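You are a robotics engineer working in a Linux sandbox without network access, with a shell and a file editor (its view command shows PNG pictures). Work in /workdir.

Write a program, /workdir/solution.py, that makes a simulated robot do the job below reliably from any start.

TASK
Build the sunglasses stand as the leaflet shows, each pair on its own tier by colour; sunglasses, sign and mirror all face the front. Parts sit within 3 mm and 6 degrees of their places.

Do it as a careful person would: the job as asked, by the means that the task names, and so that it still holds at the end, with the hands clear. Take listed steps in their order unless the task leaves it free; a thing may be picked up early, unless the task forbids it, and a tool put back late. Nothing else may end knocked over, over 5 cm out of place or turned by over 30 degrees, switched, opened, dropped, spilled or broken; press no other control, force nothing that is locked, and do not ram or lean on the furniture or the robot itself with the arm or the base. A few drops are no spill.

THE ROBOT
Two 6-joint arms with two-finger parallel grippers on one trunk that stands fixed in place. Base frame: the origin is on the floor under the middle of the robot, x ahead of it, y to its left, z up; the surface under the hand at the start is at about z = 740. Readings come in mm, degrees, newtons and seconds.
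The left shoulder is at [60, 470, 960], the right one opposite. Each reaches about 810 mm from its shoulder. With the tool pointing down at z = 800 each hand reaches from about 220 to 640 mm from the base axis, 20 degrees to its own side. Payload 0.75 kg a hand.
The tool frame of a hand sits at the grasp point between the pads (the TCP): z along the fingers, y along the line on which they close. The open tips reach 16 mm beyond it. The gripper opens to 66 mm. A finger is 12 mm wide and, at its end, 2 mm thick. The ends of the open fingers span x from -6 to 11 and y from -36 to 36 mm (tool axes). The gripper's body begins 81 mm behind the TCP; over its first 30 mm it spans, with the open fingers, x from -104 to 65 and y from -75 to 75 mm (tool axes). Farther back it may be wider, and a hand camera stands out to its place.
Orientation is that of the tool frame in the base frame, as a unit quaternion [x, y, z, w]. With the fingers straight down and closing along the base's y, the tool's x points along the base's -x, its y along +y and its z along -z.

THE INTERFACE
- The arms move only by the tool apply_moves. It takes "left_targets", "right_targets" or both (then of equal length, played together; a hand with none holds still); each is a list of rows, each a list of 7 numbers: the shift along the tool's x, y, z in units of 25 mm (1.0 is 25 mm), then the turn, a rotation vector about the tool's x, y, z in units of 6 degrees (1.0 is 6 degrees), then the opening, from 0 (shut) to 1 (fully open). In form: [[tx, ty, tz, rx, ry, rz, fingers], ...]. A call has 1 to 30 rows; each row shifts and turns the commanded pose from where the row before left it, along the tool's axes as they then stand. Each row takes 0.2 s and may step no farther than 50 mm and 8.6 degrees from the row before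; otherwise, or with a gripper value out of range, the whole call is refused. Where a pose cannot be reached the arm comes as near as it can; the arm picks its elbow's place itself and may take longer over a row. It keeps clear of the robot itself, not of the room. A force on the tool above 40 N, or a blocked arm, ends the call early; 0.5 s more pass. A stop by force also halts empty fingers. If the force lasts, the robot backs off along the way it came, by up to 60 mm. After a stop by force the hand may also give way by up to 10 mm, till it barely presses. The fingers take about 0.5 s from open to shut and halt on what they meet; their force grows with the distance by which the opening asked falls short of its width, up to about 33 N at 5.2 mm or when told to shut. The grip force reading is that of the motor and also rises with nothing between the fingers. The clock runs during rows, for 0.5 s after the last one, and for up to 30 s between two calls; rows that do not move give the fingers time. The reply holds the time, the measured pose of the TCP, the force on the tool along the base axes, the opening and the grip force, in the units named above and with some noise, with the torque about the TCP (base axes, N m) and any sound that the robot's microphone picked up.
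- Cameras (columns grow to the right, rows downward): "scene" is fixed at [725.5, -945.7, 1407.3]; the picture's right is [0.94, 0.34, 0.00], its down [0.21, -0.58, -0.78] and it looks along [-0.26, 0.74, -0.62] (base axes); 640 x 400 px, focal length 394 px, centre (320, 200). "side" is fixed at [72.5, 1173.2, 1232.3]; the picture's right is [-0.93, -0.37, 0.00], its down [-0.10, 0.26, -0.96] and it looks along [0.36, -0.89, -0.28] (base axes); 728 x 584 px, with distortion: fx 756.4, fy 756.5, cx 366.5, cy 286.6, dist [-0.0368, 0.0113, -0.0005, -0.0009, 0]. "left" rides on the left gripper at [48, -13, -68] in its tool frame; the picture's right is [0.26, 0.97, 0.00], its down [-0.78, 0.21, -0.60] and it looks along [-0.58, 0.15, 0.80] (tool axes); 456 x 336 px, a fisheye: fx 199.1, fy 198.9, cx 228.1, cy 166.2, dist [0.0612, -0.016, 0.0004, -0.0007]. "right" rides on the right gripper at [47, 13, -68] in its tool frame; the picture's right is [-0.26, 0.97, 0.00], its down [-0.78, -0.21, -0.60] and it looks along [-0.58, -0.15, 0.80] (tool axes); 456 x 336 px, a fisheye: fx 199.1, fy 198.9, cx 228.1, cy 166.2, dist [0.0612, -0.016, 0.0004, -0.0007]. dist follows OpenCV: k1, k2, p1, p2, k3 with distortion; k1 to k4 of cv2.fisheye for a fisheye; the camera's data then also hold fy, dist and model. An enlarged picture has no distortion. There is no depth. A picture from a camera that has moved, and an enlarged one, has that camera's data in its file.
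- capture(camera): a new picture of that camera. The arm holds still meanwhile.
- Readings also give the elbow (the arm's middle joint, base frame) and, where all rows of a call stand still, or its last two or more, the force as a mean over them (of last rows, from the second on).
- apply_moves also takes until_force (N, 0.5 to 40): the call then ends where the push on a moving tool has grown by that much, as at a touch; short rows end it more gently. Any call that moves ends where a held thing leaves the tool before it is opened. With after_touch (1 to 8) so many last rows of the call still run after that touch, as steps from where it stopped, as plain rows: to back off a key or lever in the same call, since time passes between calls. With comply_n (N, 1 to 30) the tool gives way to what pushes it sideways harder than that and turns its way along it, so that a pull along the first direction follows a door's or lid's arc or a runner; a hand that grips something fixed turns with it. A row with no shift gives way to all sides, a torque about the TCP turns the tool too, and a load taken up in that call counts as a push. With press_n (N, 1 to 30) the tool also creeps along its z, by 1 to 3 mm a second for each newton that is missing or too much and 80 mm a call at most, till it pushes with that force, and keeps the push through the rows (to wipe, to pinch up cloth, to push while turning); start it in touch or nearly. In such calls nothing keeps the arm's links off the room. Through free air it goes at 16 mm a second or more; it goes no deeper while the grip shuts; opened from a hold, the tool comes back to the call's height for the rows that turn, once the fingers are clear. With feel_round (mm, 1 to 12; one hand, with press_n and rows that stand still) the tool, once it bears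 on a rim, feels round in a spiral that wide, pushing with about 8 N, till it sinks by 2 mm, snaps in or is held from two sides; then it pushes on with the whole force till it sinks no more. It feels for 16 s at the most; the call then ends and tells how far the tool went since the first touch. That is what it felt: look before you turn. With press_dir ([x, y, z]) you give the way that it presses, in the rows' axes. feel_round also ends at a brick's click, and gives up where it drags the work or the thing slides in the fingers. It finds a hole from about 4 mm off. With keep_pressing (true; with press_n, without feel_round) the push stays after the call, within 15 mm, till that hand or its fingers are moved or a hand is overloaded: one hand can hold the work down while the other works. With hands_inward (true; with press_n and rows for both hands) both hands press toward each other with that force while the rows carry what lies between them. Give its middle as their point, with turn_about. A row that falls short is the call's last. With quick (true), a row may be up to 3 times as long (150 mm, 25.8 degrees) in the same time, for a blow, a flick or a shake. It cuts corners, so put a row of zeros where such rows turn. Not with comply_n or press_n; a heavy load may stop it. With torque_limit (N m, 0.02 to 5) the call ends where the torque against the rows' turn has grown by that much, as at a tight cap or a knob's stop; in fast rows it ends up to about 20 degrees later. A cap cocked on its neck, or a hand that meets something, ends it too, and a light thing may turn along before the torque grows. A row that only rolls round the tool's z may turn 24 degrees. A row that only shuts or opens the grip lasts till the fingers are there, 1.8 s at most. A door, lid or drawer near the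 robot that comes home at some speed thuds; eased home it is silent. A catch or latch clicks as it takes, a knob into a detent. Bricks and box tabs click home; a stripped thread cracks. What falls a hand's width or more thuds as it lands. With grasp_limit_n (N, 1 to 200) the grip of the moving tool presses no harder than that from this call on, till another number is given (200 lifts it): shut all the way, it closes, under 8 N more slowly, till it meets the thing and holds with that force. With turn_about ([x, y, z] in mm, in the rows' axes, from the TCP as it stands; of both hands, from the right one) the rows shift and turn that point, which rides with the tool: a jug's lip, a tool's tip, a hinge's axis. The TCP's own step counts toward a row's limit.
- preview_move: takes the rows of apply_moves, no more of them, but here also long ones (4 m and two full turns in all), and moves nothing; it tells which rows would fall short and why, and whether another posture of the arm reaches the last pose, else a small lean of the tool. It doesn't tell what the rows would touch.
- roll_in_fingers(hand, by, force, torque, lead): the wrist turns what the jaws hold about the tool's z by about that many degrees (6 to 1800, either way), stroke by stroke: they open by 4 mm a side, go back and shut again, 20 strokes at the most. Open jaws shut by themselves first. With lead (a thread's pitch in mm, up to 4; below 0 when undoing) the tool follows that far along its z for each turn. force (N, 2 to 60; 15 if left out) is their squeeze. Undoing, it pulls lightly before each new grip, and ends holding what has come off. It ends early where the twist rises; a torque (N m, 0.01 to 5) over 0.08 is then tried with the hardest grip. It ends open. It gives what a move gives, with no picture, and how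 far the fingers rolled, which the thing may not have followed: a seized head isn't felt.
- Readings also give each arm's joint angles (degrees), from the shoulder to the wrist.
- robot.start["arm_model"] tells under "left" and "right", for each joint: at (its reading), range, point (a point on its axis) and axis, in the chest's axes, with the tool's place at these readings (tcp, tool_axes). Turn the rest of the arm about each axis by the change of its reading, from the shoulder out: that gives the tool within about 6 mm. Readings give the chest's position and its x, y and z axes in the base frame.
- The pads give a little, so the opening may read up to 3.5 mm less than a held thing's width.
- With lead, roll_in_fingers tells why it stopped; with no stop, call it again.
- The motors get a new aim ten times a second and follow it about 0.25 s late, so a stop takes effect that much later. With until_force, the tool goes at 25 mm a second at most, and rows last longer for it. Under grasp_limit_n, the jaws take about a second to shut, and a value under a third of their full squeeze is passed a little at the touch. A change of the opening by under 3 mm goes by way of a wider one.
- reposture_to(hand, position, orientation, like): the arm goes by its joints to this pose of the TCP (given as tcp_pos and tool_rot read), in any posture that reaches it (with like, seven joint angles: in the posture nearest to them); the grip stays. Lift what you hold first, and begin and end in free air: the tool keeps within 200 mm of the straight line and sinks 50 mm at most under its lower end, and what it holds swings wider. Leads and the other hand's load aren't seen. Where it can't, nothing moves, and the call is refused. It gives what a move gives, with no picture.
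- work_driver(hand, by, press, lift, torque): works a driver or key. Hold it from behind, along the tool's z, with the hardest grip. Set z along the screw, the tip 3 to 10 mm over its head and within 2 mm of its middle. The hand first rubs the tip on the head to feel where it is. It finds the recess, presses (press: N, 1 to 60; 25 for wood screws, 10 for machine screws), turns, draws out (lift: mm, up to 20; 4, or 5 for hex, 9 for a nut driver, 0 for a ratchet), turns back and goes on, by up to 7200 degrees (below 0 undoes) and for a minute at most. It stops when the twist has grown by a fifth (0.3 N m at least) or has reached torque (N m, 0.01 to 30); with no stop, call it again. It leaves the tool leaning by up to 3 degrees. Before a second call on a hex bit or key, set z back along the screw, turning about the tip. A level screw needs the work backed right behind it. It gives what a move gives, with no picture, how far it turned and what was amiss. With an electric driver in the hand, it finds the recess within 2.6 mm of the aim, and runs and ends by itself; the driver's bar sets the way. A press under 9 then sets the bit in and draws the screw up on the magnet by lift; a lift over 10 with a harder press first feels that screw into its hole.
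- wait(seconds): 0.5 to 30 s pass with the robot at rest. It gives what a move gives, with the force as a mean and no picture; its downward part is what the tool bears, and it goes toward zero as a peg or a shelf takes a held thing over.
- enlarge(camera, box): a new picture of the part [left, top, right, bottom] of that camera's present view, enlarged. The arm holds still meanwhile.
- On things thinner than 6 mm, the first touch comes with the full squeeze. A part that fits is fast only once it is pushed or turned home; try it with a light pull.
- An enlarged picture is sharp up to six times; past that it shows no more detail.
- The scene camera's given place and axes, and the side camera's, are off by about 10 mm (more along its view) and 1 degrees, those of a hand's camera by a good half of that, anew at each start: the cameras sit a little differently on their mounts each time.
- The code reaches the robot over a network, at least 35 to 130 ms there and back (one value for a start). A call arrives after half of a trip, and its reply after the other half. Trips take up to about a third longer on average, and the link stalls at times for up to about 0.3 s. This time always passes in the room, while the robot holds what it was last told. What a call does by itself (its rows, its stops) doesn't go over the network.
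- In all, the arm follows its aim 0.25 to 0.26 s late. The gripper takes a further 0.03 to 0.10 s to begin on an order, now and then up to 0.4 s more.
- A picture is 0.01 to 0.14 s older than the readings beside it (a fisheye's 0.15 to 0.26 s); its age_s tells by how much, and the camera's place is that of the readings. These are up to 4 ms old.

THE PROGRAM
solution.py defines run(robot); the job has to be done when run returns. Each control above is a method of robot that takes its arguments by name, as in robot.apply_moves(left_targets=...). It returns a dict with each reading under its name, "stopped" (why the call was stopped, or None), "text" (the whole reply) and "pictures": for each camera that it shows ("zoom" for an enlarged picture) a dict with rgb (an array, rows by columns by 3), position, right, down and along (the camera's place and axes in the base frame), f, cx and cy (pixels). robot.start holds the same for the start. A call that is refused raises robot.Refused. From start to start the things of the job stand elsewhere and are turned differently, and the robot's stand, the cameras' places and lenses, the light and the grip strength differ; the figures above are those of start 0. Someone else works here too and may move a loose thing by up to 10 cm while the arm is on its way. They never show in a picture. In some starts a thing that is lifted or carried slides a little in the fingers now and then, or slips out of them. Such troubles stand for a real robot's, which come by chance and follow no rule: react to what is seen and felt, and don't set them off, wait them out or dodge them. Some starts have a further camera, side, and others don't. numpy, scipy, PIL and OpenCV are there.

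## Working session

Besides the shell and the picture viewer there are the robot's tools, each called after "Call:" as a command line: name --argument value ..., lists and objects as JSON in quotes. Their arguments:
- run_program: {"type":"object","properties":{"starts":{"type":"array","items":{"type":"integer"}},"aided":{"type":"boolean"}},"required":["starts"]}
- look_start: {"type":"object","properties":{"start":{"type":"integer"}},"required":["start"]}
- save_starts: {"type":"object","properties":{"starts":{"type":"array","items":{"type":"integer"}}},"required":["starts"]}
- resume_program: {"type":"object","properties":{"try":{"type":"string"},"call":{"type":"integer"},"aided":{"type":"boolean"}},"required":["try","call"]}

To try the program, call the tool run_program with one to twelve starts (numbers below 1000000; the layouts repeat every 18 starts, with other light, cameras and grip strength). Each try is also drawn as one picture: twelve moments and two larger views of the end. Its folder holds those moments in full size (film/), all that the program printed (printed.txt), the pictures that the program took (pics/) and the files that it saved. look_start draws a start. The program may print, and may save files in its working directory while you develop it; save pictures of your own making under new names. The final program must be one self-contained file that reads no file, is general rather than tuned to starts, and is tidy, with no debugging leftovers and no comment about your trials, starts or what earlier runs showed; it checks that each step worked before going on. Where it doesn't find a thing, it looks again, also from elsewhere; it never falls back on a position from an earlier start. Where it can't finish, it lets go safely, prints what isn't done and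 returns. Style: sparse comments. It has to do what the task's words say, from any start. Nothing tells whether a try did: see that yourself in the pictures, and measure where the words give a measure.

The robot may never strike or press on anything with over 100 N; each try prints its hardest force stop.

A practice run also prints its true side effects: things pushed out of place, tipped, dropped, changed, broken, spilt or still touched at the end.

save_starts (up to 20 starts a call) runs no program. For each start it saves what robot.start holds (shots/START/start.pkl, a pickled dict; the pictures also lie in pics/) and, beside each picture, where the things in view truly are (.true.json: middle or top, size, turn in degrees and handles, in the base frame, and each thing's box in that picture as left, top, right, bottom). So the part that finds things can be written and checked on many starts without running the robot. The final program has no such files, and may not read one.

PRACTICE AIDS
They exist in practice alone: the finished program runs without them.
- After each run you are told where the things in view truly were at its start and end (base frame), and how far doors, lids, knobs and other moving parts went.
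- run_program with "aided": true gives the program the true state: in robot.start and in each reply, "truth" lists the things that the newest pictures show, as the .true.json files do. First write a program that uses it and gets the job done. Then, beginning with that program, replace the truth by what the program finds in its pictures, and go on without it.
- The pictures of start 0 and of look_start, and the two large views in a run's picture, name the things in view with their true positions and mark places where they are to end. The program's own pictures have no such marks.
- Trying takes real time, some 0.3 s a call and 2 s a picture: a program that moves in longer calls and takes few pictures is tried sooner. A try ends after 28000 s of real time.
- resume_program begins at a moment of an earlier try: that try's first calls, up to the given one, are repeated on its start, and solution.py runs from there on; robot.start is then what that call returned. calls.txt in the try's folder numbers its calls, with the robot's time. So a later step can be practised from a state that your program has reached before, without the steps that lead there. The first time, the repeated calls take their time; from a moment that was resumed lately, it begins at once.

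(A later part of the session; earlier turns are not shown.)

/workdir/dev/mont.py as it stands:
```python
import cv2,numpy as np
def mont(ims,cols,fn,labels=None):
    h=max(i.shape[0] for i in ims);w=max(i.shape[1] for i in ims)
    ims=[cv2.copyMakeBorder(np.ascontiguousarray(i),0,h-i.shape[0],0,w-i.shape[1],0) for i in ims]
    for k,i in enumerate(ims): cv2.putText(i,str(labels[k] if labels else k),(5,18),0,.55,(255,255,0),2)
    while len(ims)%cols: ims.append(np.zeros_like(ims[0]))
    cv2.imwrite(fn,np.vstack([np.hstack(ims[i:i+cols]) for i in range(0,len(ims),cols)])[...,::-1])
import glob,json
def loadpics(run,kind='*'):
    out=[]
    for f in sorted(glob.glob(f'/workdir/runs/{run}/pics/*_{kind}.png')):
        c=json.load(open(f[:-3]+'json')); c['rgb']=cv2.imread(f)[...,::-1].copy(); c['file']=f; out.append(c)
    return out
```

```bash
cd /workdir; cat src/i_join.py
```

```text
from i_hands import *  #D

# ---------------------------------------------------------------- joining

PLAY = {"beam": (0.3, 0.3, 0.1, 0.15, 0.15, 1.3), "sign": (0.3, 0.3, 0.2, 1.5, 0.3, 0.3),
        "mirror": (0.3, 0.3, 0.2, 1.5, 0.3, 0.6), "sunglasses": (1, 1, 0.3, 0.4, 0.4, 0.8)}


def play_of(part):
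    return np.array(PLAY.get(part.kind.split()[-1], (0.25, 0.25, 0.1, 0.2, 0.2, 0.9)))


def misfit(part):
    return twist(inv(part.parent.T @ part.place) @ part.where())


def seated(part, depth):
    """Sunglasses lie loose in their groove; the other parts are guided once they are well in."""
    miss = abs(misfit(part))
    if "sunglasses" in part.kind:
        return norm(miss[:2]) < 1.7 and miss[2] < 2.8 and miss[3:].max() < 4
    return norm(miss[:2]) < 3.5 and miss[2] < min(0.4 * depth, 5) and miss[3:].max() < 6


def next_aim(taps):
    """Where to aim after these failed taps, each given by its aim and by where the part came down."""
    spots = lattice(*[np.linspace(-4, 4, 25)] * 2)

    def near(points, sigma):
        return np.exp(-0.5 * (norm(spots - points, axis=-1) / sigma) ** 2)
    chance = np.prod([near(0, 1.2)] + [1 - 0.8 * near(down, 1.1) for _, down in taps], 0)
    best = spots[(near(spots[:, None], 1.1) @ chance).argmax()]
    return best - sum(down - aim for aim, down in taps) / (len(taps) + 0.7)


class Joiner(Hands):
    """Fits parts into the stand."""

    def __init__(self, robot):
        super().__init__(robot)
        self.stand, self.astray = [], False

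    def loosen(self):
        """After a touch each part of the stand may lie anywhere within its play."""
        offsets = [np.clip(misfit(part), -2 * play_of(part), 2 * play_of(part)) for part in self.stand[1:]]
        self.blur(self.stand[:1], on_table(0.7, 0.3))
        for part, offset in zip(self.stand[1:], offsets):
            kept = 1 if "sunglasses" in part.kind else 0.6
            self.tie(part, part.parent, part.place @ nudge(kept * offset), play_of(part))

    def squared(self, T, limit):
        """The pose T turned about its upright, by no more than the limit, to run with the plinth."""
        turn = (heading((inv(T) @ self.stand[0].T)[:3, 0]) + 90) % 180 - 90
        return T @ flat(0, 0, 0, np.clip(turn, -limit, limit))

    def peek(self, arm, goal, height, parent):
        """The posture beside the goal from which the camera sees most of what is to take the held part."""
        points = app(parent.T, parent.shape.edges[:, :3])
        points = points[np.argsort(norm(points - goal[:3, 3] - 15 * Z, axis=1))[:200:2]]
        shifts = np.r_[[0 * X], 45 * spin(2, np.arange(0, 360, 45))[:, :, 0]] + height * Z
        T = goal @ pose(shifts) @ inv(arm.held.T)
        q, ease = reachable(arm, T)
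        solids = np.r_[moved(arm.held.shape.screen, arm.held.T), fingers(arm.width, -60).screen]
        shows = [1 - hidden(app(inv(t @ arm.eye()), points), moved(solids, inv(arm.eye()))).mean() for t in T]
        free = (ease > 0) & (self.obstacles().clearance(arm, q, self.hand(arm)) > 12)
        return q[np.argmax(np.where(free, shows, 0) + 0.05 * (np.arange(len(q)) == 0))]

    def lower(self, arm, goal, heights):
        """Comes down over a pose without ever rising, as a joint that turns back first loses its way."""
        height = (arm.held.where() - goal)[2, 3]
        for i, step in enumerate([*heights, heights[-1], heights[-1]]):
            miss = self.carry(arm, raised(goal, min(step, height - 0.7)))
            height = (arm.held.where() - goal)[2, 3]
            if i >= len(heights) - 1 and (norm(miss[:2]) < 0.9 or height < heights[-1] - 1.2):
                break

    def enter_slot(self, arm, goal, depth):
        """Dips one corner of a tab into its slot, slides it against two walls and rights it there."""
        half = TABS[arm.held.kind]

        def leaning(signs, x, y, z, pitch, roll):
            corner = np.r_[signs * half, -depth]
            R = spin(1, signs[0] * np.degrees(pitch / half[0] / 2)) @ spin(0, -signs[1] * roll)
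            return goal @ pose(np.r_[signs * (half + [x, y]), z], R) @ pose(-corner)

        def ease(signs):
            q, ease = reachable(arm, np.array([leaning(signs, *stage) for stage in stages]) @ inv(arm.held.T))
            return min(ease.min(), self.obstacles().clearance(arm, q[:1], spheres(arm.width, arm))[0])

        stages = ((-4, -half[1], 0, 8, 20), (-4, -half[1], -2.5, 8, 20), (-4, 1.5, -4, 8, 16), (-4, 1, -4.5, 8, 3),
                  (2.5, 0.5, -5, 8, 0), (1.5, 0, -8, 4, 0))
        signs = max(lattice((1, -1), (1, -1)), key=ease)
        self.lower(arm, leaning(signs, *stages[0]), (8, 3))
        for stage in stages[1:]:
            self.carry(arm, leaning(signs, *stage), 0.1, 0)

    def lay_on(self, arm):
        """Nothing guides sunglasses, so they are brought by sight to just over their place; tells whether they are."""
        part = arm.held
        for _ in range(3):
            for _ in range(5):
                miss = self.carry(arm, raised(part.parent.T @ part.place, 1.6))
                if norm(miss[:2]) < 0.65 and abs(miss[2]) < 1:
                    break
            self.check_held(arm, part.parent, around=part.parent.T @ part.place)
            miss = misfit(part)
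            dbg.log("  lay", miss)  #D
            if norm(miss[:2]) < 0.9 and miss[2] < 3:
                break
        return norm(miss[:2]) < 2 and miss[2] < 3.5

    def height_over(self, arm, parent, place, depth):
        """How high the held part truly stands over its place. A beam tips under it, which only a picture shows."""
        part = arm.held
        pic = arm.zoom(np.r_[app(parent.T @ place, lattice((-45, 45), (-25, 25), (0, 15))), [parent.T[:3, 3]]])
        self.age(arm)
        self.blur([part], IN_GRIP)
        self.track(arm, pic, part)
        held, fits = inv(arm.eye()) @ part.T, []
        for height, aside in ((0, 0.7), (depth, 2)):
            root = adjoint(place) * [aside, aside, 1.5, 2.5, 1.5, 1.5]
            T = held @ pose(-height * Z) @ inv(place)
            fits.append(Fit(pic, parent.shape, T, root @ root.T, self.screens(arm, parent)))
        dbg.log("  over", [(round(f.score, 2), f.n, f.n and (inv(f.T @ place) @ held)[:3, 3]) for f in fits])  #D
        best = max(fits, key=lambda fit: fit.score)
        return (inv(best.T @ place) @ held)[2, 3] if best.good else 0

    def press_home(self, arm, depth):
        """Follows up a part that has touched down; tells whether it went home."""
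        part = arm.held
        parent, place = part.parent, part.place
        if misfit(part)[2] > max(depth - 2.5, 3):
            return False
        goal = self.squared(self.squared(parent.T, 1.5 * ("bar" in part.kind)) @ place, 1)
        for push in (1, 3, 5):
            if self.carry(arm, goal, 0.12, push)[2] < 2:
                break
        height = self.height_over(arm, parent, place, depth) if "bar" in part.kind else misfit(part)[2]
        dbg.log("  home %.1f" % height)  #D
        return height < 4

    def go_in(self, arm, depth, aim):
        """One try at putting the held part in; tells whether it went home, and where it came down."""
        part = arm.held
        goal = self.squared(part.parent.T @ part.place, 0.4)
        if "sunglasses" in part.kind:
            self.lower(arm, goal, (10, 6.5))
            return self.lay_on(arm), aim
        if part.kind in TABS:
            self.enter_slot(arm, goal @ pose((*aim, 0)), depth)
            return self.press_home(arm, depth), aim
        if "bar" in part.kind:  # a beam that tips takes its tenon outward
            goal = goal @ pose(0.4 * unit(part.place[:3, 3] * Y) @ part.place[:3, :3])
        self.lower(arm, goal @ pose((*aim, 0)), (depth + 5.5, depth + 3))
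        down = (inv(goal) @ part.where())[:2, 3]
        self.carry(arm, raised(goal @ pose((*aim, 0)), max(depth - 5, 0)), 0.1, 0)
        return self.press_home(arm, depth), down

    def let_go(self, arm, depth):
        """Opens the hand and looks whether the part sits in its place; if not, grips it again."""
        part, g, score, tool = arm.held, arm.grip, arm.held.score, arm.tool()
        self.release(arm)
        part.built = True
        self.stand.append(part)
        for rise in (28, 55):
            self.reach(arm, raised(tool, rise), partly=True)
            self.loosen()
            self.blur([part], np.array([1, 1, 1, 1, 1, 1]))
            seen = part in self.watch(arm, part, part.parent, around=part.parent.T @ part.place)
            dbg.log("  RESULT", part.kind, seen, "%.2f %.2f" % (part.score, score), misfit(part))  #D
            if seen and part.score > 0.72 * min(score, 0.6) and seated(part, depth):
                self.reach(arm, raised(tool, HOVER + 5), partly=True)
                return True
        self.stand.pop().built = False
        if not seen or abs(misfit(part)[3:]).max() > 8:
            self.put(part, raised(part.parent.T @ part.place, depth / 2), np.array([2, 2, 3, 2, 2, 2]))
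        self.reach(arm, raised(part.T @ GRIPS[part.kind].poses[g], 8))
        self.close_on(part, arm, g)
        return False

    def check_over(self, arm):
        """Looks at the held part and at its place on the stand."""
        part = arm.held
        self.loosen()
        return any(seen.built for seen in self.check_held(arm, part.parent, around=part.parent.T @ part.place))

    def insert(self, arm, parent, place, depth):
        """Fits the held part at its place in the parent's frame."""
        part, taps = arm.held, []
        part.parent, part.place = parent, place
        for attempt in range(12):
            if attempt % 4 == 0:
                self.travel(arm, self.peek(arm, parent.T @ place, depth + 28, parent))
                if not self.check_over(arm):
                    self.astray = True
                    raise Trouble("the stand is not where it was")
                self.carry(arm, raised(parent.T @ place, depth + 20), 0.5)
            self.carry(arm, raised(parent.T @ place, depth + 10))
            self.check_held(arm, parent, around=parent.T @ place)
            dbg.checkpoint(self, "enter")  #D
            aim = next_aim(taps)
            home, down = self.go_in(arm, depth, aim)
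            dbg.log("  try", attempt, home, aim, down)  #D
            if home and self.let_go(arm, depth):
                return
            taps.append((aim, down))
            self.lift(arm, depth + 18 - misfit(part)[2], 0.3)
            self.loosen()
        raise Trouble("the %s does not go in" % part.kind)

    def inspect(self, part):
        """Looks at a part of the stand with each hand; tells whether it showed."""
        seen = False
        self.blur([part], on_table(2, 1))
        for arm in self.arms:
            if self.view(app(part.T, 25 * Z), 210, 60, 0, [arm]):
                seen |= part in self.watch(arm, part, part.parent)
        dbg.log("INSPECT", part.kind, seen, misfit(part))  #D
        return seen

    def reseat(self, part):
        """Grips sunglasses that have crept, from the side if there is a tier above, and lays them anew."""
        grips = GRIPS[part.kind]
        costs = self.costs(part.kind, part.T, self.obstacles(part), only=grips.widths > 5, away=behind)
        if np.isinf(costs.min()):
            raise Trouble("the %s cannot be set right" % part.kind)
        a, g = np.argwhere(costs == costs.min())[0]
        dbg.log("RESEAT", part.kind, costs.min())  #D
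        arm = self.arms[a]
        self.grasp(part, arm, g, away=behind)
        try:
            self.check_held(arm, part.parent)
            self.lay_on(arm)
        finally:
            self.release(arm)
            self.reach(arm, behind(arm.tool(), HOVER), 0.3, partly=True)
        self.watch(arm, part, part.parent)

    def find_stand(self):
        """Finds the plinth afresh, should it have been moved, and with it all that stands on it."""
        plinth, parts = self.stand[0], self.parts
        for skip in range(3):
            if not (arm := self.view(plinth.T[:3, 3], 380, 25 * skip, skip)):
                continue
            pic = arm.zoom(frame(arm, plinth.T[:3, 3], 210))
            self.age(arm)
            self.parts = [part for part in parts if not part.built]
            found = self.search(arm, pic, [("plinth", np.eye(4))], in_workspace)
            self.parts = parts
            if found:
                dbg.log("STAND", twist(inv(plinth.T) @ found[0].T))  #D
                self.tie(plinth, found[0], np.eye(4), np.zeros(6))
                for part in self.stand[1:]:
                    self.tie(part, part.parent, part.place, play_of(part))
                return
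        self.blur(self.stand, on_table(10, 4))
        self.scan(plinth.T[:3, 3], 300, 50)
```

```bash
cd /workdir; cat src/j_job.py
```

```text
from i_join import *  #D

# ---------------------------------------------------------------- the job

RESTAGE, HANDOVER = 50, 110


def stand_at(T):
    poses = [T]
    for _, parent, place, _ in STEPS[1:]:
        poses.append(poses[parent] @ pose(place))
    return [(SHAPES[step[0]], T) for step, T in zip(STEPS, poses)]


def turns(kind):
    return np.array([np.eye(4), HALF_TURN][:2 if SHAPES[kind].period == 180 else 1])


def track_between(start, end):
    n = 2 + int(norm((end - start)[:3, 3]) / 25)
    return pose(np.linspace(start[:3, 3], end[:3, 3], n), start[:3, :3])


def ferrying(site):
    """Whether the stand leaves free the stretch of table that both arms reach."""
    return norm(site[:2, 3] - [330, 0]) > 230


def detours(kind, placing, ferry):
    """What it costs each arm to get on from each grip: by setting the part down, and by passing it over."""
    grips, onward = GRIPS[kind], placing
    for _ in range(3):
        taken = onward + np.where(grips.skews, np.inf, grips.costs)
        passed = np.array([np.where(grips.shareable, costs, np.inf).min(1) for costs in taken[::-1]]) + HANDOVER
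        retaken = np.where(grips.upright, taken, np.inf).min(None if ferry else 1, keepdims=True)
        parked = np.where(grips.upright, retaken + RESTAGE, np.inf) + np.zeros((2, 1))
        onward = np.min([placing, parked, passed], 0)
    return parked, passed


class Job(Joiner):
    def __init__(self, robot):
        super().__init__(robot)
        self.site, self.setbacks = None, 0
        self.mishaps = Trouble, robot.Refused, np.linalg.LinAlgError

    def loose(self, kind=None):
        return [p for p in self.parts if not p.built and p.kind in PINCHES and kind in (None, p.kind)]

    def fixtures(self, more=()):
        return Obstacles([(p.shape, p.T) for p in self.parts if p.kind in ("holder", "leaflet")] + [*more])

    def placing(self, kind, goal, obstacles, depth):
        """What each grip of each arm costs at the goal."""
        grips = GRIPS[kind]
        costs = [self.costs(kind, T, obstacles, depth + 30, grips.firm) for T in goal @ turns(kind)]
        return np.min(costs, 0) - grips.costs

    def in_the_way(self, site):
        """The things that stand on the plinth's way to the site, or too near it."""
        plinth = self.the("plinth")

        def gap(part):
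            local = app(inv(track_between(plinth.T, site)), app(part.T, part.shape.edges[::6, :3]))
            gaps = norm(np.maximum(abs(local[..., :2]) - [60, 86], 0), axis=-1)
            return min(gaps[1:].min() - 10, (gaps[-1] - np.where(local[-1, :, 2] > 40, 35, 0)).min())
        staying = norm((site - plinth.T)[:3, 3]) < 1
        return [part for part in self.parts if part is not plinth and gap(part) < (-9 if staying else 0)]

    def choose_site(self):
        """Where the stand is easiest to build. The plinth is too heavy to lift, so it keeps its heading."""
        here, fixtures, taking = self.the("plinth").T, self.fixtures(), {}
        for kind, grips in GRIPS.items():
            costs = np.array([self.costs(kind, part.T, fixtures, only=grips.upright | grips.firm)
                              for part in self.loose(kind)])
            regrip = np.where(np.isfinite(costs.min(2, keepdims=True)) & (kind not in SLOTS), RESTAGE, np.inf)
            costs = np.minimum(np.where(grips.firm, costs - grips.costs, np.inf), regrip)
            taking[kind] = [np.minimum(costs, transfer).mean(0) + grips.costs
                            for transfer in (HANDOVER + ROUGH, HANDOVER + ROUGH if kind in SLOTS else RESTAGE + 20)]

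        def effort(site):
            cost = sum(30 if part.kind in MOVABLE else np.inf for part in self.in_the_way(site))
            if site is not here and app(site, SHAPES["plinth"].corners)[:, 0].min() < 245:
                return np.inf
            return cost + 40 * (site is not here) + 0.1 * norm((site - here)[:3, 3])
        best, chosen, movable = np.inf, None, np.isfinite(self.costs("plinth", here, fixtures).min())
        spots = lattice(range(330, 520, 30), range(-170, 200, 30))
        for _ in range(2):
            sites = [here] + [pose((x, y, TABLE), here[:3, :3]) for x, y in spots if movable and x >= 330]
            for cost, site in sorted(((effort(site), site) for site in sites), key=lambda pair: pair[0]):
                stand = stand_at(site)
                for n in (18, 1, 3, 13, 4, 14, 5, 15, 17, 2, 16):
                    if cost < best:
                        kind, _, _, depth = STEPS[n]
                        placing = self.placing(kind, stand[n][1], self.fixtures(stand[:n]), depth)
                        cost += (placing + taking[kind][int(ferrying(site))]).min()
                if cost < best:
                    best, chosen = cost, site
            if chosen is None:
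                raise Trouble("there is no place where the arms can build the stand")
            spots = chosen[:2, 3] + lattice((-12, 0, 12), (-12, 0, 12))
        dbg.log("SITE", chosen[:2, 3], heading(here[:3, 0]), best)  #D
        return chosen

    def park(self, arm, onward=None):
        """Sets the held part down on a free spot, off the site, from which it can be taken on its onward way."""
        part, grips, plinth = arm.held, GRIPS[arm.held.kind], self.the("plinth")
        onward = np.tile(np.where(grips.firm, 0, np.inf), (2, 1)) if onward is None else onward
        onward = np.where(grips.upright & (grips.skews == 0), onward, np.inf)
        track = [(plinth.shape, T) for T in track_between(plinth.T, self.site)] if plinth else []
        now, later = self.obstacles(), self.obstacles(more=stand_at(self.site) + track)
        tips = spheres(arm.wide)[:2 * len(FINGER)]
        z = TABLE + max(1 - (app(inv(part.T), tips[:, :3])[:, 2] - 1.25 * tips[:, 3]).min(), 0)
        spots = pose(RNG.uniform((290, -700, z), (680, 500, z), (6000, 3)), spin(2, RNG.uniform(0, 360, 6000)))
        spots = spots[reachable(arm, spots @ inv(part.T))[1] > 6]
        ahead = onward + grips.costs + 20 * (1 + grips.poses[:, 2, 2])
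        ahead = np.min([np.where(reachable(self.arms[a], spots @ grips.poses[g])[1] > 8, ahead[a, g], np.inf)
                        for a in (0, 1) for g in np.argsort(ahead[a])[:12]], 0)
        outline = app(spots, part.shape.edges[::len(part.shape.edges) // 40, :3])
        room = np.where(outline[..., 0].min(1) > 255, later.distance(outline, table=False), 0)
        if part.shuns:
            room[norm((spots - part.shuns.T)[:, :2, 3], axis=1) < 250] = 0
        bound = 0.02 * norm((spots - part.where())[:, :2, 3], axis=1) + np.where(room > 14, 0.8 * (50 - room), np.inf)
        best, chosen = np.inf, None
        for n, i in enumerate(np.argsort(bound + ahead)[:200]):
            cost = bound[i] + access(arm, (spots[i] @ inv(part.T))[None], np.array([arm.wide]), now, HOVER)[0]
            if cost < best and (n < 15 or chosen is None):
                cost += (self.costs(part.kind, raised(spots[i], TABLE - z), later, only=np.isfinite(onward)) + onward).min()
                best, chosen = (cost, spots[i]) if cost < best else (best, chosen)
        if chosen is None:
            raise Trouble("there is no room to set the %s down" % part.kind)
        dbg.log("PARK", part.kind, chosen[:2, 3], round(best))  #D
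        self.set_down(arm, chosen)

    def holding(self):
        """The arm that holds a part which can be set down, if any."""
        return next((arm for arm in self.arms if arm.held and GRIPS[arm.held.kind].upright[arm.grip]), None)

    def busy(self):
        """What it costs each arm to take hold of something."""
        return np.array([[np.inf if arm.held else 0] for arm in self.arms])

    def blockers(self, part, price, *spared):
        """The fewest loose parts that have to go for a fair price, which is reckoned without the parts it is given."""
        gone = [p for p in self.loose() if p is not part and p not in spared and p.kind in MOVABLE]
        fair = price(gone).min() + 2 * RESTAGE
        if np.isinf(fair):
            raise Trouble("the %s is out of reach" % part.kind)
        if price([]).min() < fair:
            return []
        for other in sorted(gone, key=lambda p: -norm((p.T - part.T)[:3, 3])):
            if price([p for p in gone if p is not other]).min() < fair:
                gone.remove(other)
        for other in gone:
            other.shuns = part
        dbg.log("BLOCKERS", part.kind, [p.kind for p in gone])  #D
        return gone

    def take(self, parts, onward=None, *spared):
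        """Picks up the one of these parts that costs least, with what each grip costs afterwards, or one in its way."""
        def price(part, gone=()):
            ahead = np.where(GRIPS[part.kind].upright, 0, np.inf) if onward is None else onward
            costs = self.costs(part.kind, part.T, self.obstacles(part, *gone), only=np.isfinite(ahead))
            return costs + ahead + self.busy()
        part = min(parts, key=lambda p: min(price(p).min(), 1000 + price(p, self.loose()).min()))
        blockers = self.blockers(part, lambda gone: price(part, gone), *spared)
        if blockers:
            return self.take(blockers, None, part, *spared)
        costs = price(part) + 8 * self.setbacks * RNG.random(len(GRIPS[part.kind].costs))
        a, g = np.argwhere(costs == costs.min())[0]
        self.pick(part, self.arms[a], g)

    def set_aside(self, parts):
        if not self.holding():
            self.take(parts)
        self.park(self.holding())

    def cut_off(self):
        """The loose parts that the growing stand would keep the hands from."""
        stand, kinds = stand_at(self.site), [step[0] for step in STEPS]

        def price(part, steps):
            return self.costs(part.kind, part.T, self.fixtures(stand[:steps]), only=GRIPS[part.kind].upright).min()
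        return [part for part in self.loose() if part.kind not in SLOTS
                and price(part, len(kinds) - 1 - kinds[::-1].index(part.kind)) > price(part, len(self.stand)) + RESTAGE]

    def bring(self, kind, goal, depth):
        """Gets a part of this kind into a hand so that it can go to the goal; tells the arm and the part's turn."""
        grips, ferry = GRIPS[kind], ferrying(self.site)
        for _ in range(10):
            if (arm := self.holding()) and arm.held.kind != kind:
                self.park(arm)
                continue
            arm = next((arm for arm in self.arms if arm.held), None)
            if arm and arm.held.kind != kind:
                self.put_away(arm)
                raise Trouble("a hand had to be freed for the %s" % kind)
            bare = self.placing(kind, goal, self.obstacles(*self.loose()), depth)

            def price(gone):
                costs = self.placing(kind, goal, self.obstacles(*gone), depth)
                return costs[np.isfinite(bare).any(1)].min(1, initial=np.inf).sum()
            if not arm and (blockers := self.blockers(self.stand[0], price)):
                self.take(blockers)
                self.park(self.holding())
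                continue
            placing = self.placing(kind, goal, self.obstacles(), depth)
            parked, passed = detours(kind, placing, ferry)
            onward = np.min([placing, parked, passed], 0)
            if not arm:
                self.take([part for part in self.loose(kind) if part.parent] or self.loose(kind), onward)
                continue
            a, g = self.arms.index(arm), arm.grip
            T = raised(goal, 2.5) @ turns(kind) @ inv(arm.held.T)
            direct = access(arm, T, np.full(len(T), arm.wide), self.obstacles(), depth + 30, -3)
            if grips.firm[g] and direct.min() < min(parked[a, g], passed[a, g], 1000) + 20:
                return arm, turns(kind)[direct.argmin()]
            if parked[a, g] < passed[a, g]:
                self.park(arm, np.minimum(placing, passed))
            else:
                self.hand_over(arm, onward[1 - a] + grips.costs)
        raise Trouble("no way to bring the %s" % kind)

    def turn_holder(self):
        """Where the sign or the mirror is out of reach, the holder is turned and drawn in a little by the sign."""
        sign, holder, grips = self.the("sign"), self.the("holder"), GRIPS["sign"]
        others, apart = self.obstacles(sign), self.obstacles(*map(self.the, ("holder", *SLOTS)))

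        def price(move):
            around = self.obstacles(*self.loose(), holder, more=[(SHAPES["holder"], move @ holder.T)])
            return sum(self.costs(kind, move @ self.the(kind).T, around, only=GRIPS[kind].firm).min() for kind in SLOTS)
        if price(np.eye(4)) < 75:
            return
        options, arm = [], min(self.arms, key=lambda arm: norm(arm.shoulder - sign.T[:3, 3]))
        for skew, far, turn in lattice((0, -10, 10, -20, 20), (0, 15, 30), (0, -45, 45)):
            turned = about(sign.T[:3, 3], skew)
            move = pose(far * spin(2, heading(arm.shoulder - sign.T[:3, 3]) + turn)[:, 0]) @ turned
            cost = sum(access(arm, T @ sign.T @ grips.poses, grips.openings + 0.5 * abs(skew), others, HOVER)
                       for T in (turned, move)) + np.where(grips.firm, 0, np.inf)
            room = apart.distance(app(move @ holder.T, holder.shape.edges[:, :3]), table=False)
            total = price(move) + 0.3 * (cost.min() + far + abs(skew)) + 5 * max(5 - room, 0)
            options.append((total, cost.argmin(), move, skew))
        cost, g, move, skew = min(options, key=lambda option: option[0])
        dbg.log("HOLDER", price(np.eye(4)), cost, skew, (move @ holder.T - holder.T)[:2, 3])  #D
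        if cost < price(np.eye(4)):
            self.drag(sign, arm, g, move @ sign.T, skew)

    def lay_plinth(self):
        plinth = self.the("plinth")

        def price(gone=()):
            costs = np.maximum.accumulate([self.costs("plinth", T, self.obstacles(plinth, *gone)) for T in track])
            return costs[1:] + 20 * np.arange(len(track) - 1)[::-1, None, None] + self.busy()
        self.site = self.choose_site()
        for _ in range(16):
            track = track_between(plinth.T, self.site)
            if self.holding() or self.in_the_way(self.site):
                self.set_aside(self.in_the_way(self.site))
            elif norm((self.site - plinth.T)[:3, 3]) < 10:
                break
            elif blockers := self.blockers(plinth, price):
                self.set_aside(blockers)
            else:
                i, a, g = np.argwhere((costs := price()) == costs.min())[0]
                self.drag(plinth, self.arms[a], g, track[i + 1])
                self.site = self.choose_site()
        plinth.built, self.site = True, plinth.T
        self.stand.append(plinth)

    def add_part(self, kind, parent, place, depth):
        dbg.checkpoint(self, kind)  #D
        parent, plinth = self.stand[parent], self.stand[0]
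        place = (np.eye(4) if parent.T[:3, 0] @ plinth.T[:3, 0] > 0 else HALF_TURN) @ pose(place)
        arm, turn = self.bring(kind, parent.T @ place, depth)
        self.insert(arm, parent, place @ turn, depth)

    def review(self):
        """Sunglasses may creep while the stand grows, so each pair is looked at once more and set right."""
        for part in [part for part in self.stand[::-1] if "sunglasses" in part.kind]:
            for attempt in range(4):
                if not self.inspect(part):
                    raise Trouble("the %s do not show on the stand" % part.kind)
                if seated(part, 5):
                    break
                if attempt == 3:
                    raise Trouble("the %s do not lie right" % part.kind)
                self.reseat(part)

    def put_away(self, arm):
        """Lets go of the held part just over a free spot, however it is held."""
        part, obstacles = arm.held, self.obstacles()
        spots = lattice(range(320, 620, 20), range(-660, 500, 20), (TABLE,))
        down = pose(spots, pointing(heading(spots - arm.shoulder), 0))
        hang = max(TABLE - app(down[0] @ part.T, part.shape.corners)[:, 2].min(), 16)
        T = raised(down, hang + (12 if part.unseen else 4))
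        q, ease = reachable(arm, T)
        room = obstacles.distance(app(T, part.shape.radius * lattice((-1, 0, 1), (-1, 0, 1), (0,))), 20, False)
        room = np.minimum(room, obstacles.clearance(arm, q, self.hand(arm), False))
        T = T[np.where(ease > 8, 0.02 * norm((T - arm.tool())[:, :2, 3], axis=1) - room, np.inf).argmin()]
        self.travel(arm, arm.joints(raised(T, 60)))
        self.reach(arm, T, 0.3)
        self.forget(part)
        arm.jaws(OPEN)
        self.lift(arm, 80)

    def recover(self):
        """After a mishap: finds out what the hands hold, lifts them clear and looks for what is missing."""
        for arm in self.arms:
            if arm.held:
                arm.jaws(0)
                if arm.width < 1:
                    self.forget(arm.held)
            if self.obstacles().clearance(arm, arm.q[None], self.hand(arm))[0] < 25:
                self.back_off(arm)
            if arm.held and (arm.held.unseen > 1 or self.setbacks == 5):
                self.put_away(arm)
        if self.astray:
            self.find_stand()
            self.astray, self.site = False, self.stand[0].T
            if len(self.stand) == 1:
                self.stand.pop().built = False
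        if self.setbacks == 3 and (arm := self.holding()):
            self.park(arm)

    def back_off(self, arm):
        """Draws the hand away by the clearer way: straight up or, if it is empty, along the fingers."""
        def gap(away):
            q = arm.joints(away(arm.tool(), np.array([8, 16, 28, 45])))
            return self.obstacles().clearance(arm, q, self.hand(arm)).sum()
        away = raised if arm.held else max(raised, behind, key=gap)
        self.reach(arm, away(arm.tool(), 45), 0.3, partly=True)

    def assemble(self):
        if not self.stand:
            if not self.drawn & set(SLOTS):
                self.turn_holder()
            self.lay_plinth()
        for part in self.cut_off() if len(self.stand) == 1 else ():
            self.set_aside([part])
        for step in STEPS[len(self.stand):]:
            self.add_part(*step)
            self.setbacks = 0
        dbg.checkpoint(self, "review")  #D
        self.review()

    def build(self):
        """Works through the job, recovering from setbacks; tells why it gave up, if it did."""
        while self.setbacks < 9:
            try:
                if self.setbacks:
                    self.recover()
                if not self.surveyed:
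                    self.survey()
                    dbg.save(self, "survey")  #D
                    dbg.checkpoint(self, "start")  #D
                self.find_missing()
                if lacking := [kind for kind in PINCHES if self.missing(kind)]:
                    return "not found: " + ", ".join(lacking)
                return self.assemble()
            except self.mishaps as trouble:
                dbg.log("TROUBLE", trouble)  #D
                self.setbacks, reason = self.setbacks + 1, str(trouble)
                print("Setback:", reason)
        return reason

    def withdraw(self):
        for arm in self.arms:
            try:
                if arm.held:
                    self.put_away(arm)
                if self.obstacles().clearance(arm, arm.q[None], self.hand(arm))[0] < 25:
                    self.back_off(arm)
                self.travel(arm, arm.home, False)
            except self.mishaps as trouble:
                print("While withdrawing:", trouble)


def run(robot):
    robot = dbg.Counted(robot)  #D
    job = Job(robot)
    reason = job.build()
    job.withdraw()
    dbg.save(job)  #D
    if reason:
        left = ", ".join(step[0] for step in STEPS[len(job.stand):])
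        print("Not done: %s. Still to fit: %s." % (reason, left or "nothing"))
```

```bash
cd /workdir; cat dev/off.py dev/ident.py dev/ed.py dev/r.sh dev/fk.sh dev/sum.sh dev/lg.sh dev/use.sh dev/res.py; ls runs | tail -10; ls runs/028_start121/pics | head -5; ls runs/028_start121/pics | tail -5; df -h /workdir | tail -1
```

```text
import os; os.environ['OMP_NUM_THREADS']=os.environ['OPENBLAS_NUM_THREADS']='1'
from dv import *
import h_cell as h_job, dbg
class Stub:
    class Refused(Exception): pass
    def __init__(s,st): s.start=pickle.load(open(f'/workdir/shots/{st%18}/start.pkl','rb'))
def zooms(run): return sorted(glob.glob(f'/workdir/runs/{run}/pics/*_zoom.png'))
def state(run,name='state'): return pickle.load(open(f'/workdir/runs/{run}/{name}.pkl','rb'))
def picture(run,L):
    f=zooms(run)[L.get('shot',L['n']+3)]; c=json.load(open(f[:-3]+'json')); c['rgb']=cv2.imread(f)[...,::-1].copy()
    return Picture(c,L['white'])
def replay(run,n,S=None,cls=None):
    S=S or state(run); L=[l for l in S['looks'] if l['n']==n][0]
    W=(cls or h_job.Cell)(Stub(int(run.split('start')[-1]))); arm=[a for a in W.arms if a.name==L['arm']][0]
    arm.mount=L['eye']; arm.q=arm.ik(L['C']@inv(L['eye'])); arm.width=L['width']; W.cov*=.1**2
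    for k,T,h,b,_ in L['parts']:
        p=W.add(k,T,on_table(1,.5)); p.built=b
        if h: W.put(p,inv(arm.tool())@T,np.array([1,1,1,1,1,1.]),arm); arm.held=p
    pic=picture(run,L); pic.mask_dark(moved(fingers(arm.width,-60,3).screen,inv(arm.eye())))
    return W,arm,pic
from off import *
import j_job as J
def test(run,n,kind):
    S=state(run); W,arm,pic=replay(run,n,S); L={l['n']:l for l in S['looks']}
    part=min([p for p in W.parts if p.kind==kind and not p.built],key=lambda p:norm(app(inv(L[n]['C']),p.T[:3,3])[:2])); it=iter(range(n,n+3))
    def view(*a):
        k=next(it); l=L[k]; arm=[a for a in W.arms if a.name==l['arm']][0]; arm.mount=l['eye']; arm.q=arm.ik(l['C']@inv(l['eye'])); arm.width=l['width']
        pic=picture(run,l); pic.mask_dark(moved(fingers(arm.width,-60,3).screen,inv(arm.eye()))); arm.zoom=lambda *a:pic; return arm
    W.view=view; t=time.time(); print(run,part.T[2],end=' '); W.identify(part); print('   %.1fs'%(time.time()-t),part.T[:3,3])
if __name__=='__main__':
    for a in (('028_start115',117,'beam'),('028_start116',108,'beam'),('028_start124',74,'beam'),('028_start121',54,'yellow sunglasses'),('028_start123',70,'post'),('028_start118',29,'sign')): test(*a)
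    for run,n in (('028_start123',68),('028_start123',67),('028_start121',52),('028_start118',26),('028_start116',126),('028_start111',85)):
        W,arm,pic=replay(run,n); S=state(run); l=[l for l in S['looks'] if l['n']==n][0]; out=''
        for p,(k,T,h,b,sc) in zip(W.parts,l['parts']):
            if sc[1]>100 or h: f=W.fit(arm,pic,p); out+=' %s %.2f->%.2f(%d)'%(dbg.short(k),sc[0],f.score,f.good)
        print(run,n,out)
def sub(p,*pairs):
    p='/workdir/src/'+p+'.py'; s=open(p).read()
    for a,b in pairs:
        if isinstance(a,tuple):
            i=s.index(a[0]); j=s.index(a[1],i+1) if a[1] else len(s); s=s[:i]+b+s[j:]; continue
        assert s.count(a)==1,(p,a,s.count(a))
        s=s.replace(a,b)
    open(p,'w').write(s)
#!/bin/bash
cd /workdir/dev; OMP_NUM_THREADS=1 python - "$@"
#!/bin/bash
cd /workdir/dev; export OMP_NUM_THREADS=1
python fake.py "list($1)[0::2]" > /tmp/f0.txt 2>&1 & python fake.py "list($1)[1::2]" > /tmp/f1.txt 2>&1; wait
cat /tmp/f0.txt /tmp/f1.txt | sort -n | awk -v w=${2:-90} '/FAIL|Error|File/{print substr($0,1,330);next}{print substr($0,1,w)}'
#!/bin/bash
for d in /workdir/runs/$1*; do echo -n "${d##*start}: "; grep -E 'GRASP|RESULT|try |TROUBLE|forget|REPLY|PASS|RESEAT' $d/log.txt | awk '/GRASP/{k=substr($3,1,2); if($3=="temple")k="tb"; printf " %s%s",k,(/ left /?"L":"R")} /  try/{printf "%s",($4=="True"?"+":"-")} /TROUBLE/{printf " T"} /RESULT/{printf "r"} /REPLY/{printf " S"} /forget/{printf " F"} /PASS/{printf " PASS"} /RESEAT/{printf " RESEAT"}'; echo; done
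#!/bin/bash
# lg.sh run from_pattern nlines [width]
grep -v -e '  found' -e '  tried' /workdir/runs/$1/log.txt | sed -n "/$2/,\$p" | cut -c1-${4:-150} | head -${3:-60}
#!/bin/bash
# use.sh module [run call]
sed -i "s/^from .* import run/from $1 import run/" /workdir/solution.py; [ -n "$2" ] && echo "$2 $3" > /workdir/dev/res.txt; true
from j_job import *
def run(robot):
    r,c=open('/workdir/dev/res.txt').read().split()
    job=dbg.restore(robot,r,int(c))
    print(job.build()); job.withdraw(); dbg.save(job)
027_start96
027_start99
028_start111
028_start115
028_start116
028_start118
028_start119
028_start121
028_start123
028_start124
000_left.json
000_left.png
000_right.json
000_right.png
000_scene.json
986_zoom.png
989_zoom.json
989_zoom.png
994_zoom.json
994_zoom.png
/dev/vda        252G  5.2G   76G   7% /
```

```bash
cd /workdir; cat dev/fake.py; cat dev/mo.py
```

```text
from off import *
import j_job as J, e_arm, traceback
e_arm.FRICTION[:]=0; e_arm.GIVE[:]=0; e_arm.DRAG[:]=0; e_arm.Arm.anchor=lambda s:None
NAME={'stand plinth':'plinth','tier beam':'beam','stand post':'post'}
class Robot(Stub):
    def __init__(s,st):
        super().__init__(st); s.T={n:pose(s.start[n+'_tcp_pos'],Rotation.from_quat(s.start[n+'_tool_rot']).as_matrix()) for n in('left','right')}; s.t=0; s.grab=0
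    def apply_moves(s,left_targets=None,right_targets=None,**o):
        n='left' if left_targets else 'right'; rows=left_targets or right_targets; s.t+=.2*len(rows)+.7
        for r in rows: s.T[n]=s.T[n]@nudge(np.array(r[:6])*[25,25,25,6,6,6])
        return {n+'_tcp_pos':s.T[n][:3,3],n+'_tool_rot':Rotation.from_matrix(s.T[n][:3,:3]).as_quat(),n+'_grip_width':r[6]*66 or s.grab,n+'_force':[0,0,0],'stopped':None,'text':''}
class Fake(J.Job):
    def look(s,arm,points,*first): arm.robot.t+=1.5; return list(first)
    def find_missing(s): pass
    def close_on(s,part,arm,g,*a):
        arm.robot.grab=J.GRIPS[part.kind].widths[g]-1; s.n+=1; G=J.GRIPS[part.kind].poses[g]; part.score=.6; s.note.append('%s%s%d%s'%(dbg.short(part.kind)[:2],arm.name[0].upper(),round(np.degrees(np.arctan2(G[2,0],-G[2,2]))),'s'*int(J.GRIPS[part.kind].skews[g]!=0))); return super().close_on(part,arm,g,*a)
    def set_down(s,*a): s.note[-1]='('+s.note[-1]+')'; return super().set_down(*a)
    def hand_over(s,*a): s.note.append('PASS'); return super().hand_over(*a)
    def height_over(s,*a): return 0
    def recover(s): raise KeyError
    def survey(s): s.surveyed=True
EXTRA=pickle.load(open('/workdir/dev/extra.pkl','rb')) if os.path.exists('/workdir/dev/extra.pkl') else {}
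def make(st):
    W=Fake(Robot(st)); W.n=0; W.note=[]
    for t in truth(st):
        k=NAME.get(t['name'],t['name'])
        if 'sungl' in k: k={762:'yellow',761:'teal',763:'pink'}[round(t['centre'][2])]+' sunglasses'
        W.add(k,flat(*t['centre'][:2],TABLE,t['yaw']),on_table(1,1))
    for k,T in EXTRA[st%18].items(): W.add(k,T,on_table(1,1))
    if st>=18:
        r=np.random.default_rng(st); M=pose((r.uniform(-10,10),r.uniform(-30,30),0))@about([450,0,0],r.uniform(-4,4))
        for p in W.parts: p.T=M@p.T
        for a in W.arms: a.cal[OFFSET]=r.normal(size=6)*[1,.8,1,2,1.2,2]
        for p in r.permutation([p for p in W.parts if p.kind not in('leaflet','holder','sign','mirror') and 'sungl' not in p.kind]):
            for _ in range(3):
                T=p.T@flat(0,0,0,r.uniform(0,360) if p.kind!='plinth' else 90*r.integers(4)+r.uniform(-10,10)); pts=app(T,p.shape.edges[::5,:3])
                if W.obstacles(p).distance(pts[None],table=False)[0]>12 and pts[:,0].min()>245: p.T=T; break
    return W
if __name__=='__main__':
    v=len(sys.argv)>2; SAID=[]; J.print=lambda *a:SAID.append(str(a[-1]))
    if not v: dbg.log=lambda *a:None
    for st in eval(sys.argv[1]):
        if st%18 not in EXTRA: continue
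        W=make(st); t=time.time(); err=''
        try: err=W.build() or ''
        except (Trouble,KeyError) as e: err="FAIL "+SAID[-1]
        print(st,'cpu %.0f robot %.0f picks %d'%(time.time()-t,W.arms[0].robot.t,W.n),W.site is not None and W.site[:2,3].round(),err,' '.join(W.note),flush=True)
import sys,glob,cv2; sys.path.insert(0,'/workdir/dev')
from mont import mont
# mo.py run cols scale n1 n2 ...
run,cols,sc=sys.argv[1],int(sys.argv[2]),float(sys.argv[3]); ims=[];lab=[]
for a in sys.argv[4:]:
    r=run
    if ':' in a: s,a=a.split(':'); r=run.split('_')[0]+'_start'+s
    for n in (range(int(a.split('-')[0]),int(a.split('-')[1])+1) if '-' in a else [int(a)]):
        im=cv2.imread('/workdir/runs/%s/o/%03d.jpg'%(r,n))
        if im is not None: ims.append(cv2.resize(im[...,::-1],None,fx=sc,fy=sc,interpolation=cv2.INTER_AREA if sc<1 else cv2.INTER_CUBIC)); lab.append(n)
mont(ims,cols,'/workdir/v/m.jpg',lab)
```

```bash
cd /workdir; sed -i "s|def zooms(run): return sorted(glob.glob(f'/workdir/runs/{run}/pics/\*_zoom.png'))|def zooms(run): return sorted(glob.glob(f'/workdir/runs/{run}/pics/*_zoom.png'),key=lambda f:int(os.path.basename(f).split('_')[0]))|" dev/off.py; grep -n zooms dev/off.py; cd dev; time python ident.py
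```

```text
7:def zooms(run): return sorted(glob.glob(f'/workdir/runs/{run}/pics/*_zoom.png'),key=lambda f:int(os.path.basename(f).split('_')[0]))
10:    f=zooms(run)[L.get('shot',L['n']+3)]; c=json.load(open(f[:-3]+'json')); c['rgb']=cv2.imread(f)[...,::-1].copy()
028_start115 [ -0.05   0.01  -1.   750.27] IDENTIFY beam [23.73  0.   21.29  0.  ] 2 [0.6, 0.0, 0.59, 0.0] [  0.     0.01   1.   738.09]
   0.8s [ 317.45 -399.31  738.09]
028_start116 [  0.    -0.     1.   739.99] IDENTIFY beam [ 0.   18.14  5.33  4.2 ] 2 [0.0, 0.57, 0.42, 0.43] [  0.    -0.02   1.   738.88]
   1.0s [ 365.79 -255.15  738.88]
028_start124 [ -0.     0.02  -1.   748.84] IDENTIFY beam [25.01  0.   22.51  0.  ] 2 [0.66, 0.0, 0.68, 0.0] [ -0.     0.01   1.   739.33]
   0.9s [ 418.13 -272.01  739.33]
028_start121 [ -0.03   0.09  -1.   800.52] IDENTIFY yellow sunglasses [ 0.   23.93  0.    0.    0.   19.04  0.    4.43] 4 [0.0, 0.65, 0.0, 0.0, 0.0, 0.65, 0.0, 0.43] [ -0.  -0.   1. 740.]
   1.9s [365.39 377.97 740.  ]
028_start123 [  0.    -0.     1.   740.04] IDENTIFY post [8.47 0.   7.74] 1 [0.76, 0.0, 0.77] [ -0.     0.     1.   740.75]
   0.6s [540.32  98.73 740.75]
028_start118 [  0.01   1.     0.01 741.91] IDENTIFY sign [ 8.27 20.57  7.7  20.54  7.42 18.42  7.3  18.41] 4 [0.51, 0.87, 0.52, 0.87, 0.51, 0.86, 0.51, 0.86] [ -0.02   1.     0.02 741.83]
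   1.3s [329.19 306.42 741.83]
028_start123 68  post 0.32->0.36(0)
028_start123 67  post 0.46->0.51(1)
028_start121 52  yellow 0.37->0.49(1) holder 0.44->0.45(1)
028_start118 26  post 0.55->0.55(1) sign 0.38->0.44(1)
028_start116 126  yellow 0.61->0.62(1) gbar 0.64->0.65(1) beam 0.40->0.43(1) gbar 0.61->0.64(1)
028_start111 85  yellow 0.50->0.58(1) plinth 0.53->0.53(1) gbar 0.47->0.48(1) tbar 0.67->0.68(1) beam 0.61->0.63(1)
real	0m10.543s
user	0m9.034s
sys	0m0.261s
```

```bash
cd /workdir; python dev/mo.py 028_start123 3 1 67 68 69; grep -n -E '^ *[0-9]+ L6[6-9]' -A1 runs/028_start123/log.txt | cut -c1-200
```

```text
234: 402 L66 l yellow[0.55 0.54 0.90 n500 s0.6] gbar[0.67 0.42 0.90 n200 s0.4] plinth[0.49 0.48 0.93 n360 s0.8] beam[0.66 0.57 0.99 n264 s0.4] !sign[0.28 0.25 0.13 n101 s0.6] tbar[0.61 0.59 0.96 n308 
235- 402   RESULT yellow sunglasses True 0.55 0.60 [ 0.3  0.8  0.4  0.  -0.8  0.2]
--
238: 409 L67 l post[0.46 0.43 0.89 n188 s2.1]
239: 411 L68 l !post[0.32 0.23 0.96 n219 s2.0]
240- 411   forget post [411.8 148.3 740. ]
--
242: 415 L69 l post[0.52 0.51 0.86 n259 s1.0] post[0.62 0.59 0.95 n274 s0.4] holder[0.60 0.51 0.94 n179 s1.1] mirror[0.48 0.36 0.90 n158 s0.3] beam[0.62 0.36 0.99 n125 s0.6] plinth[0.58 0.44 0.88 n176
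243- 416   found post[412. 149.] 0.58
```

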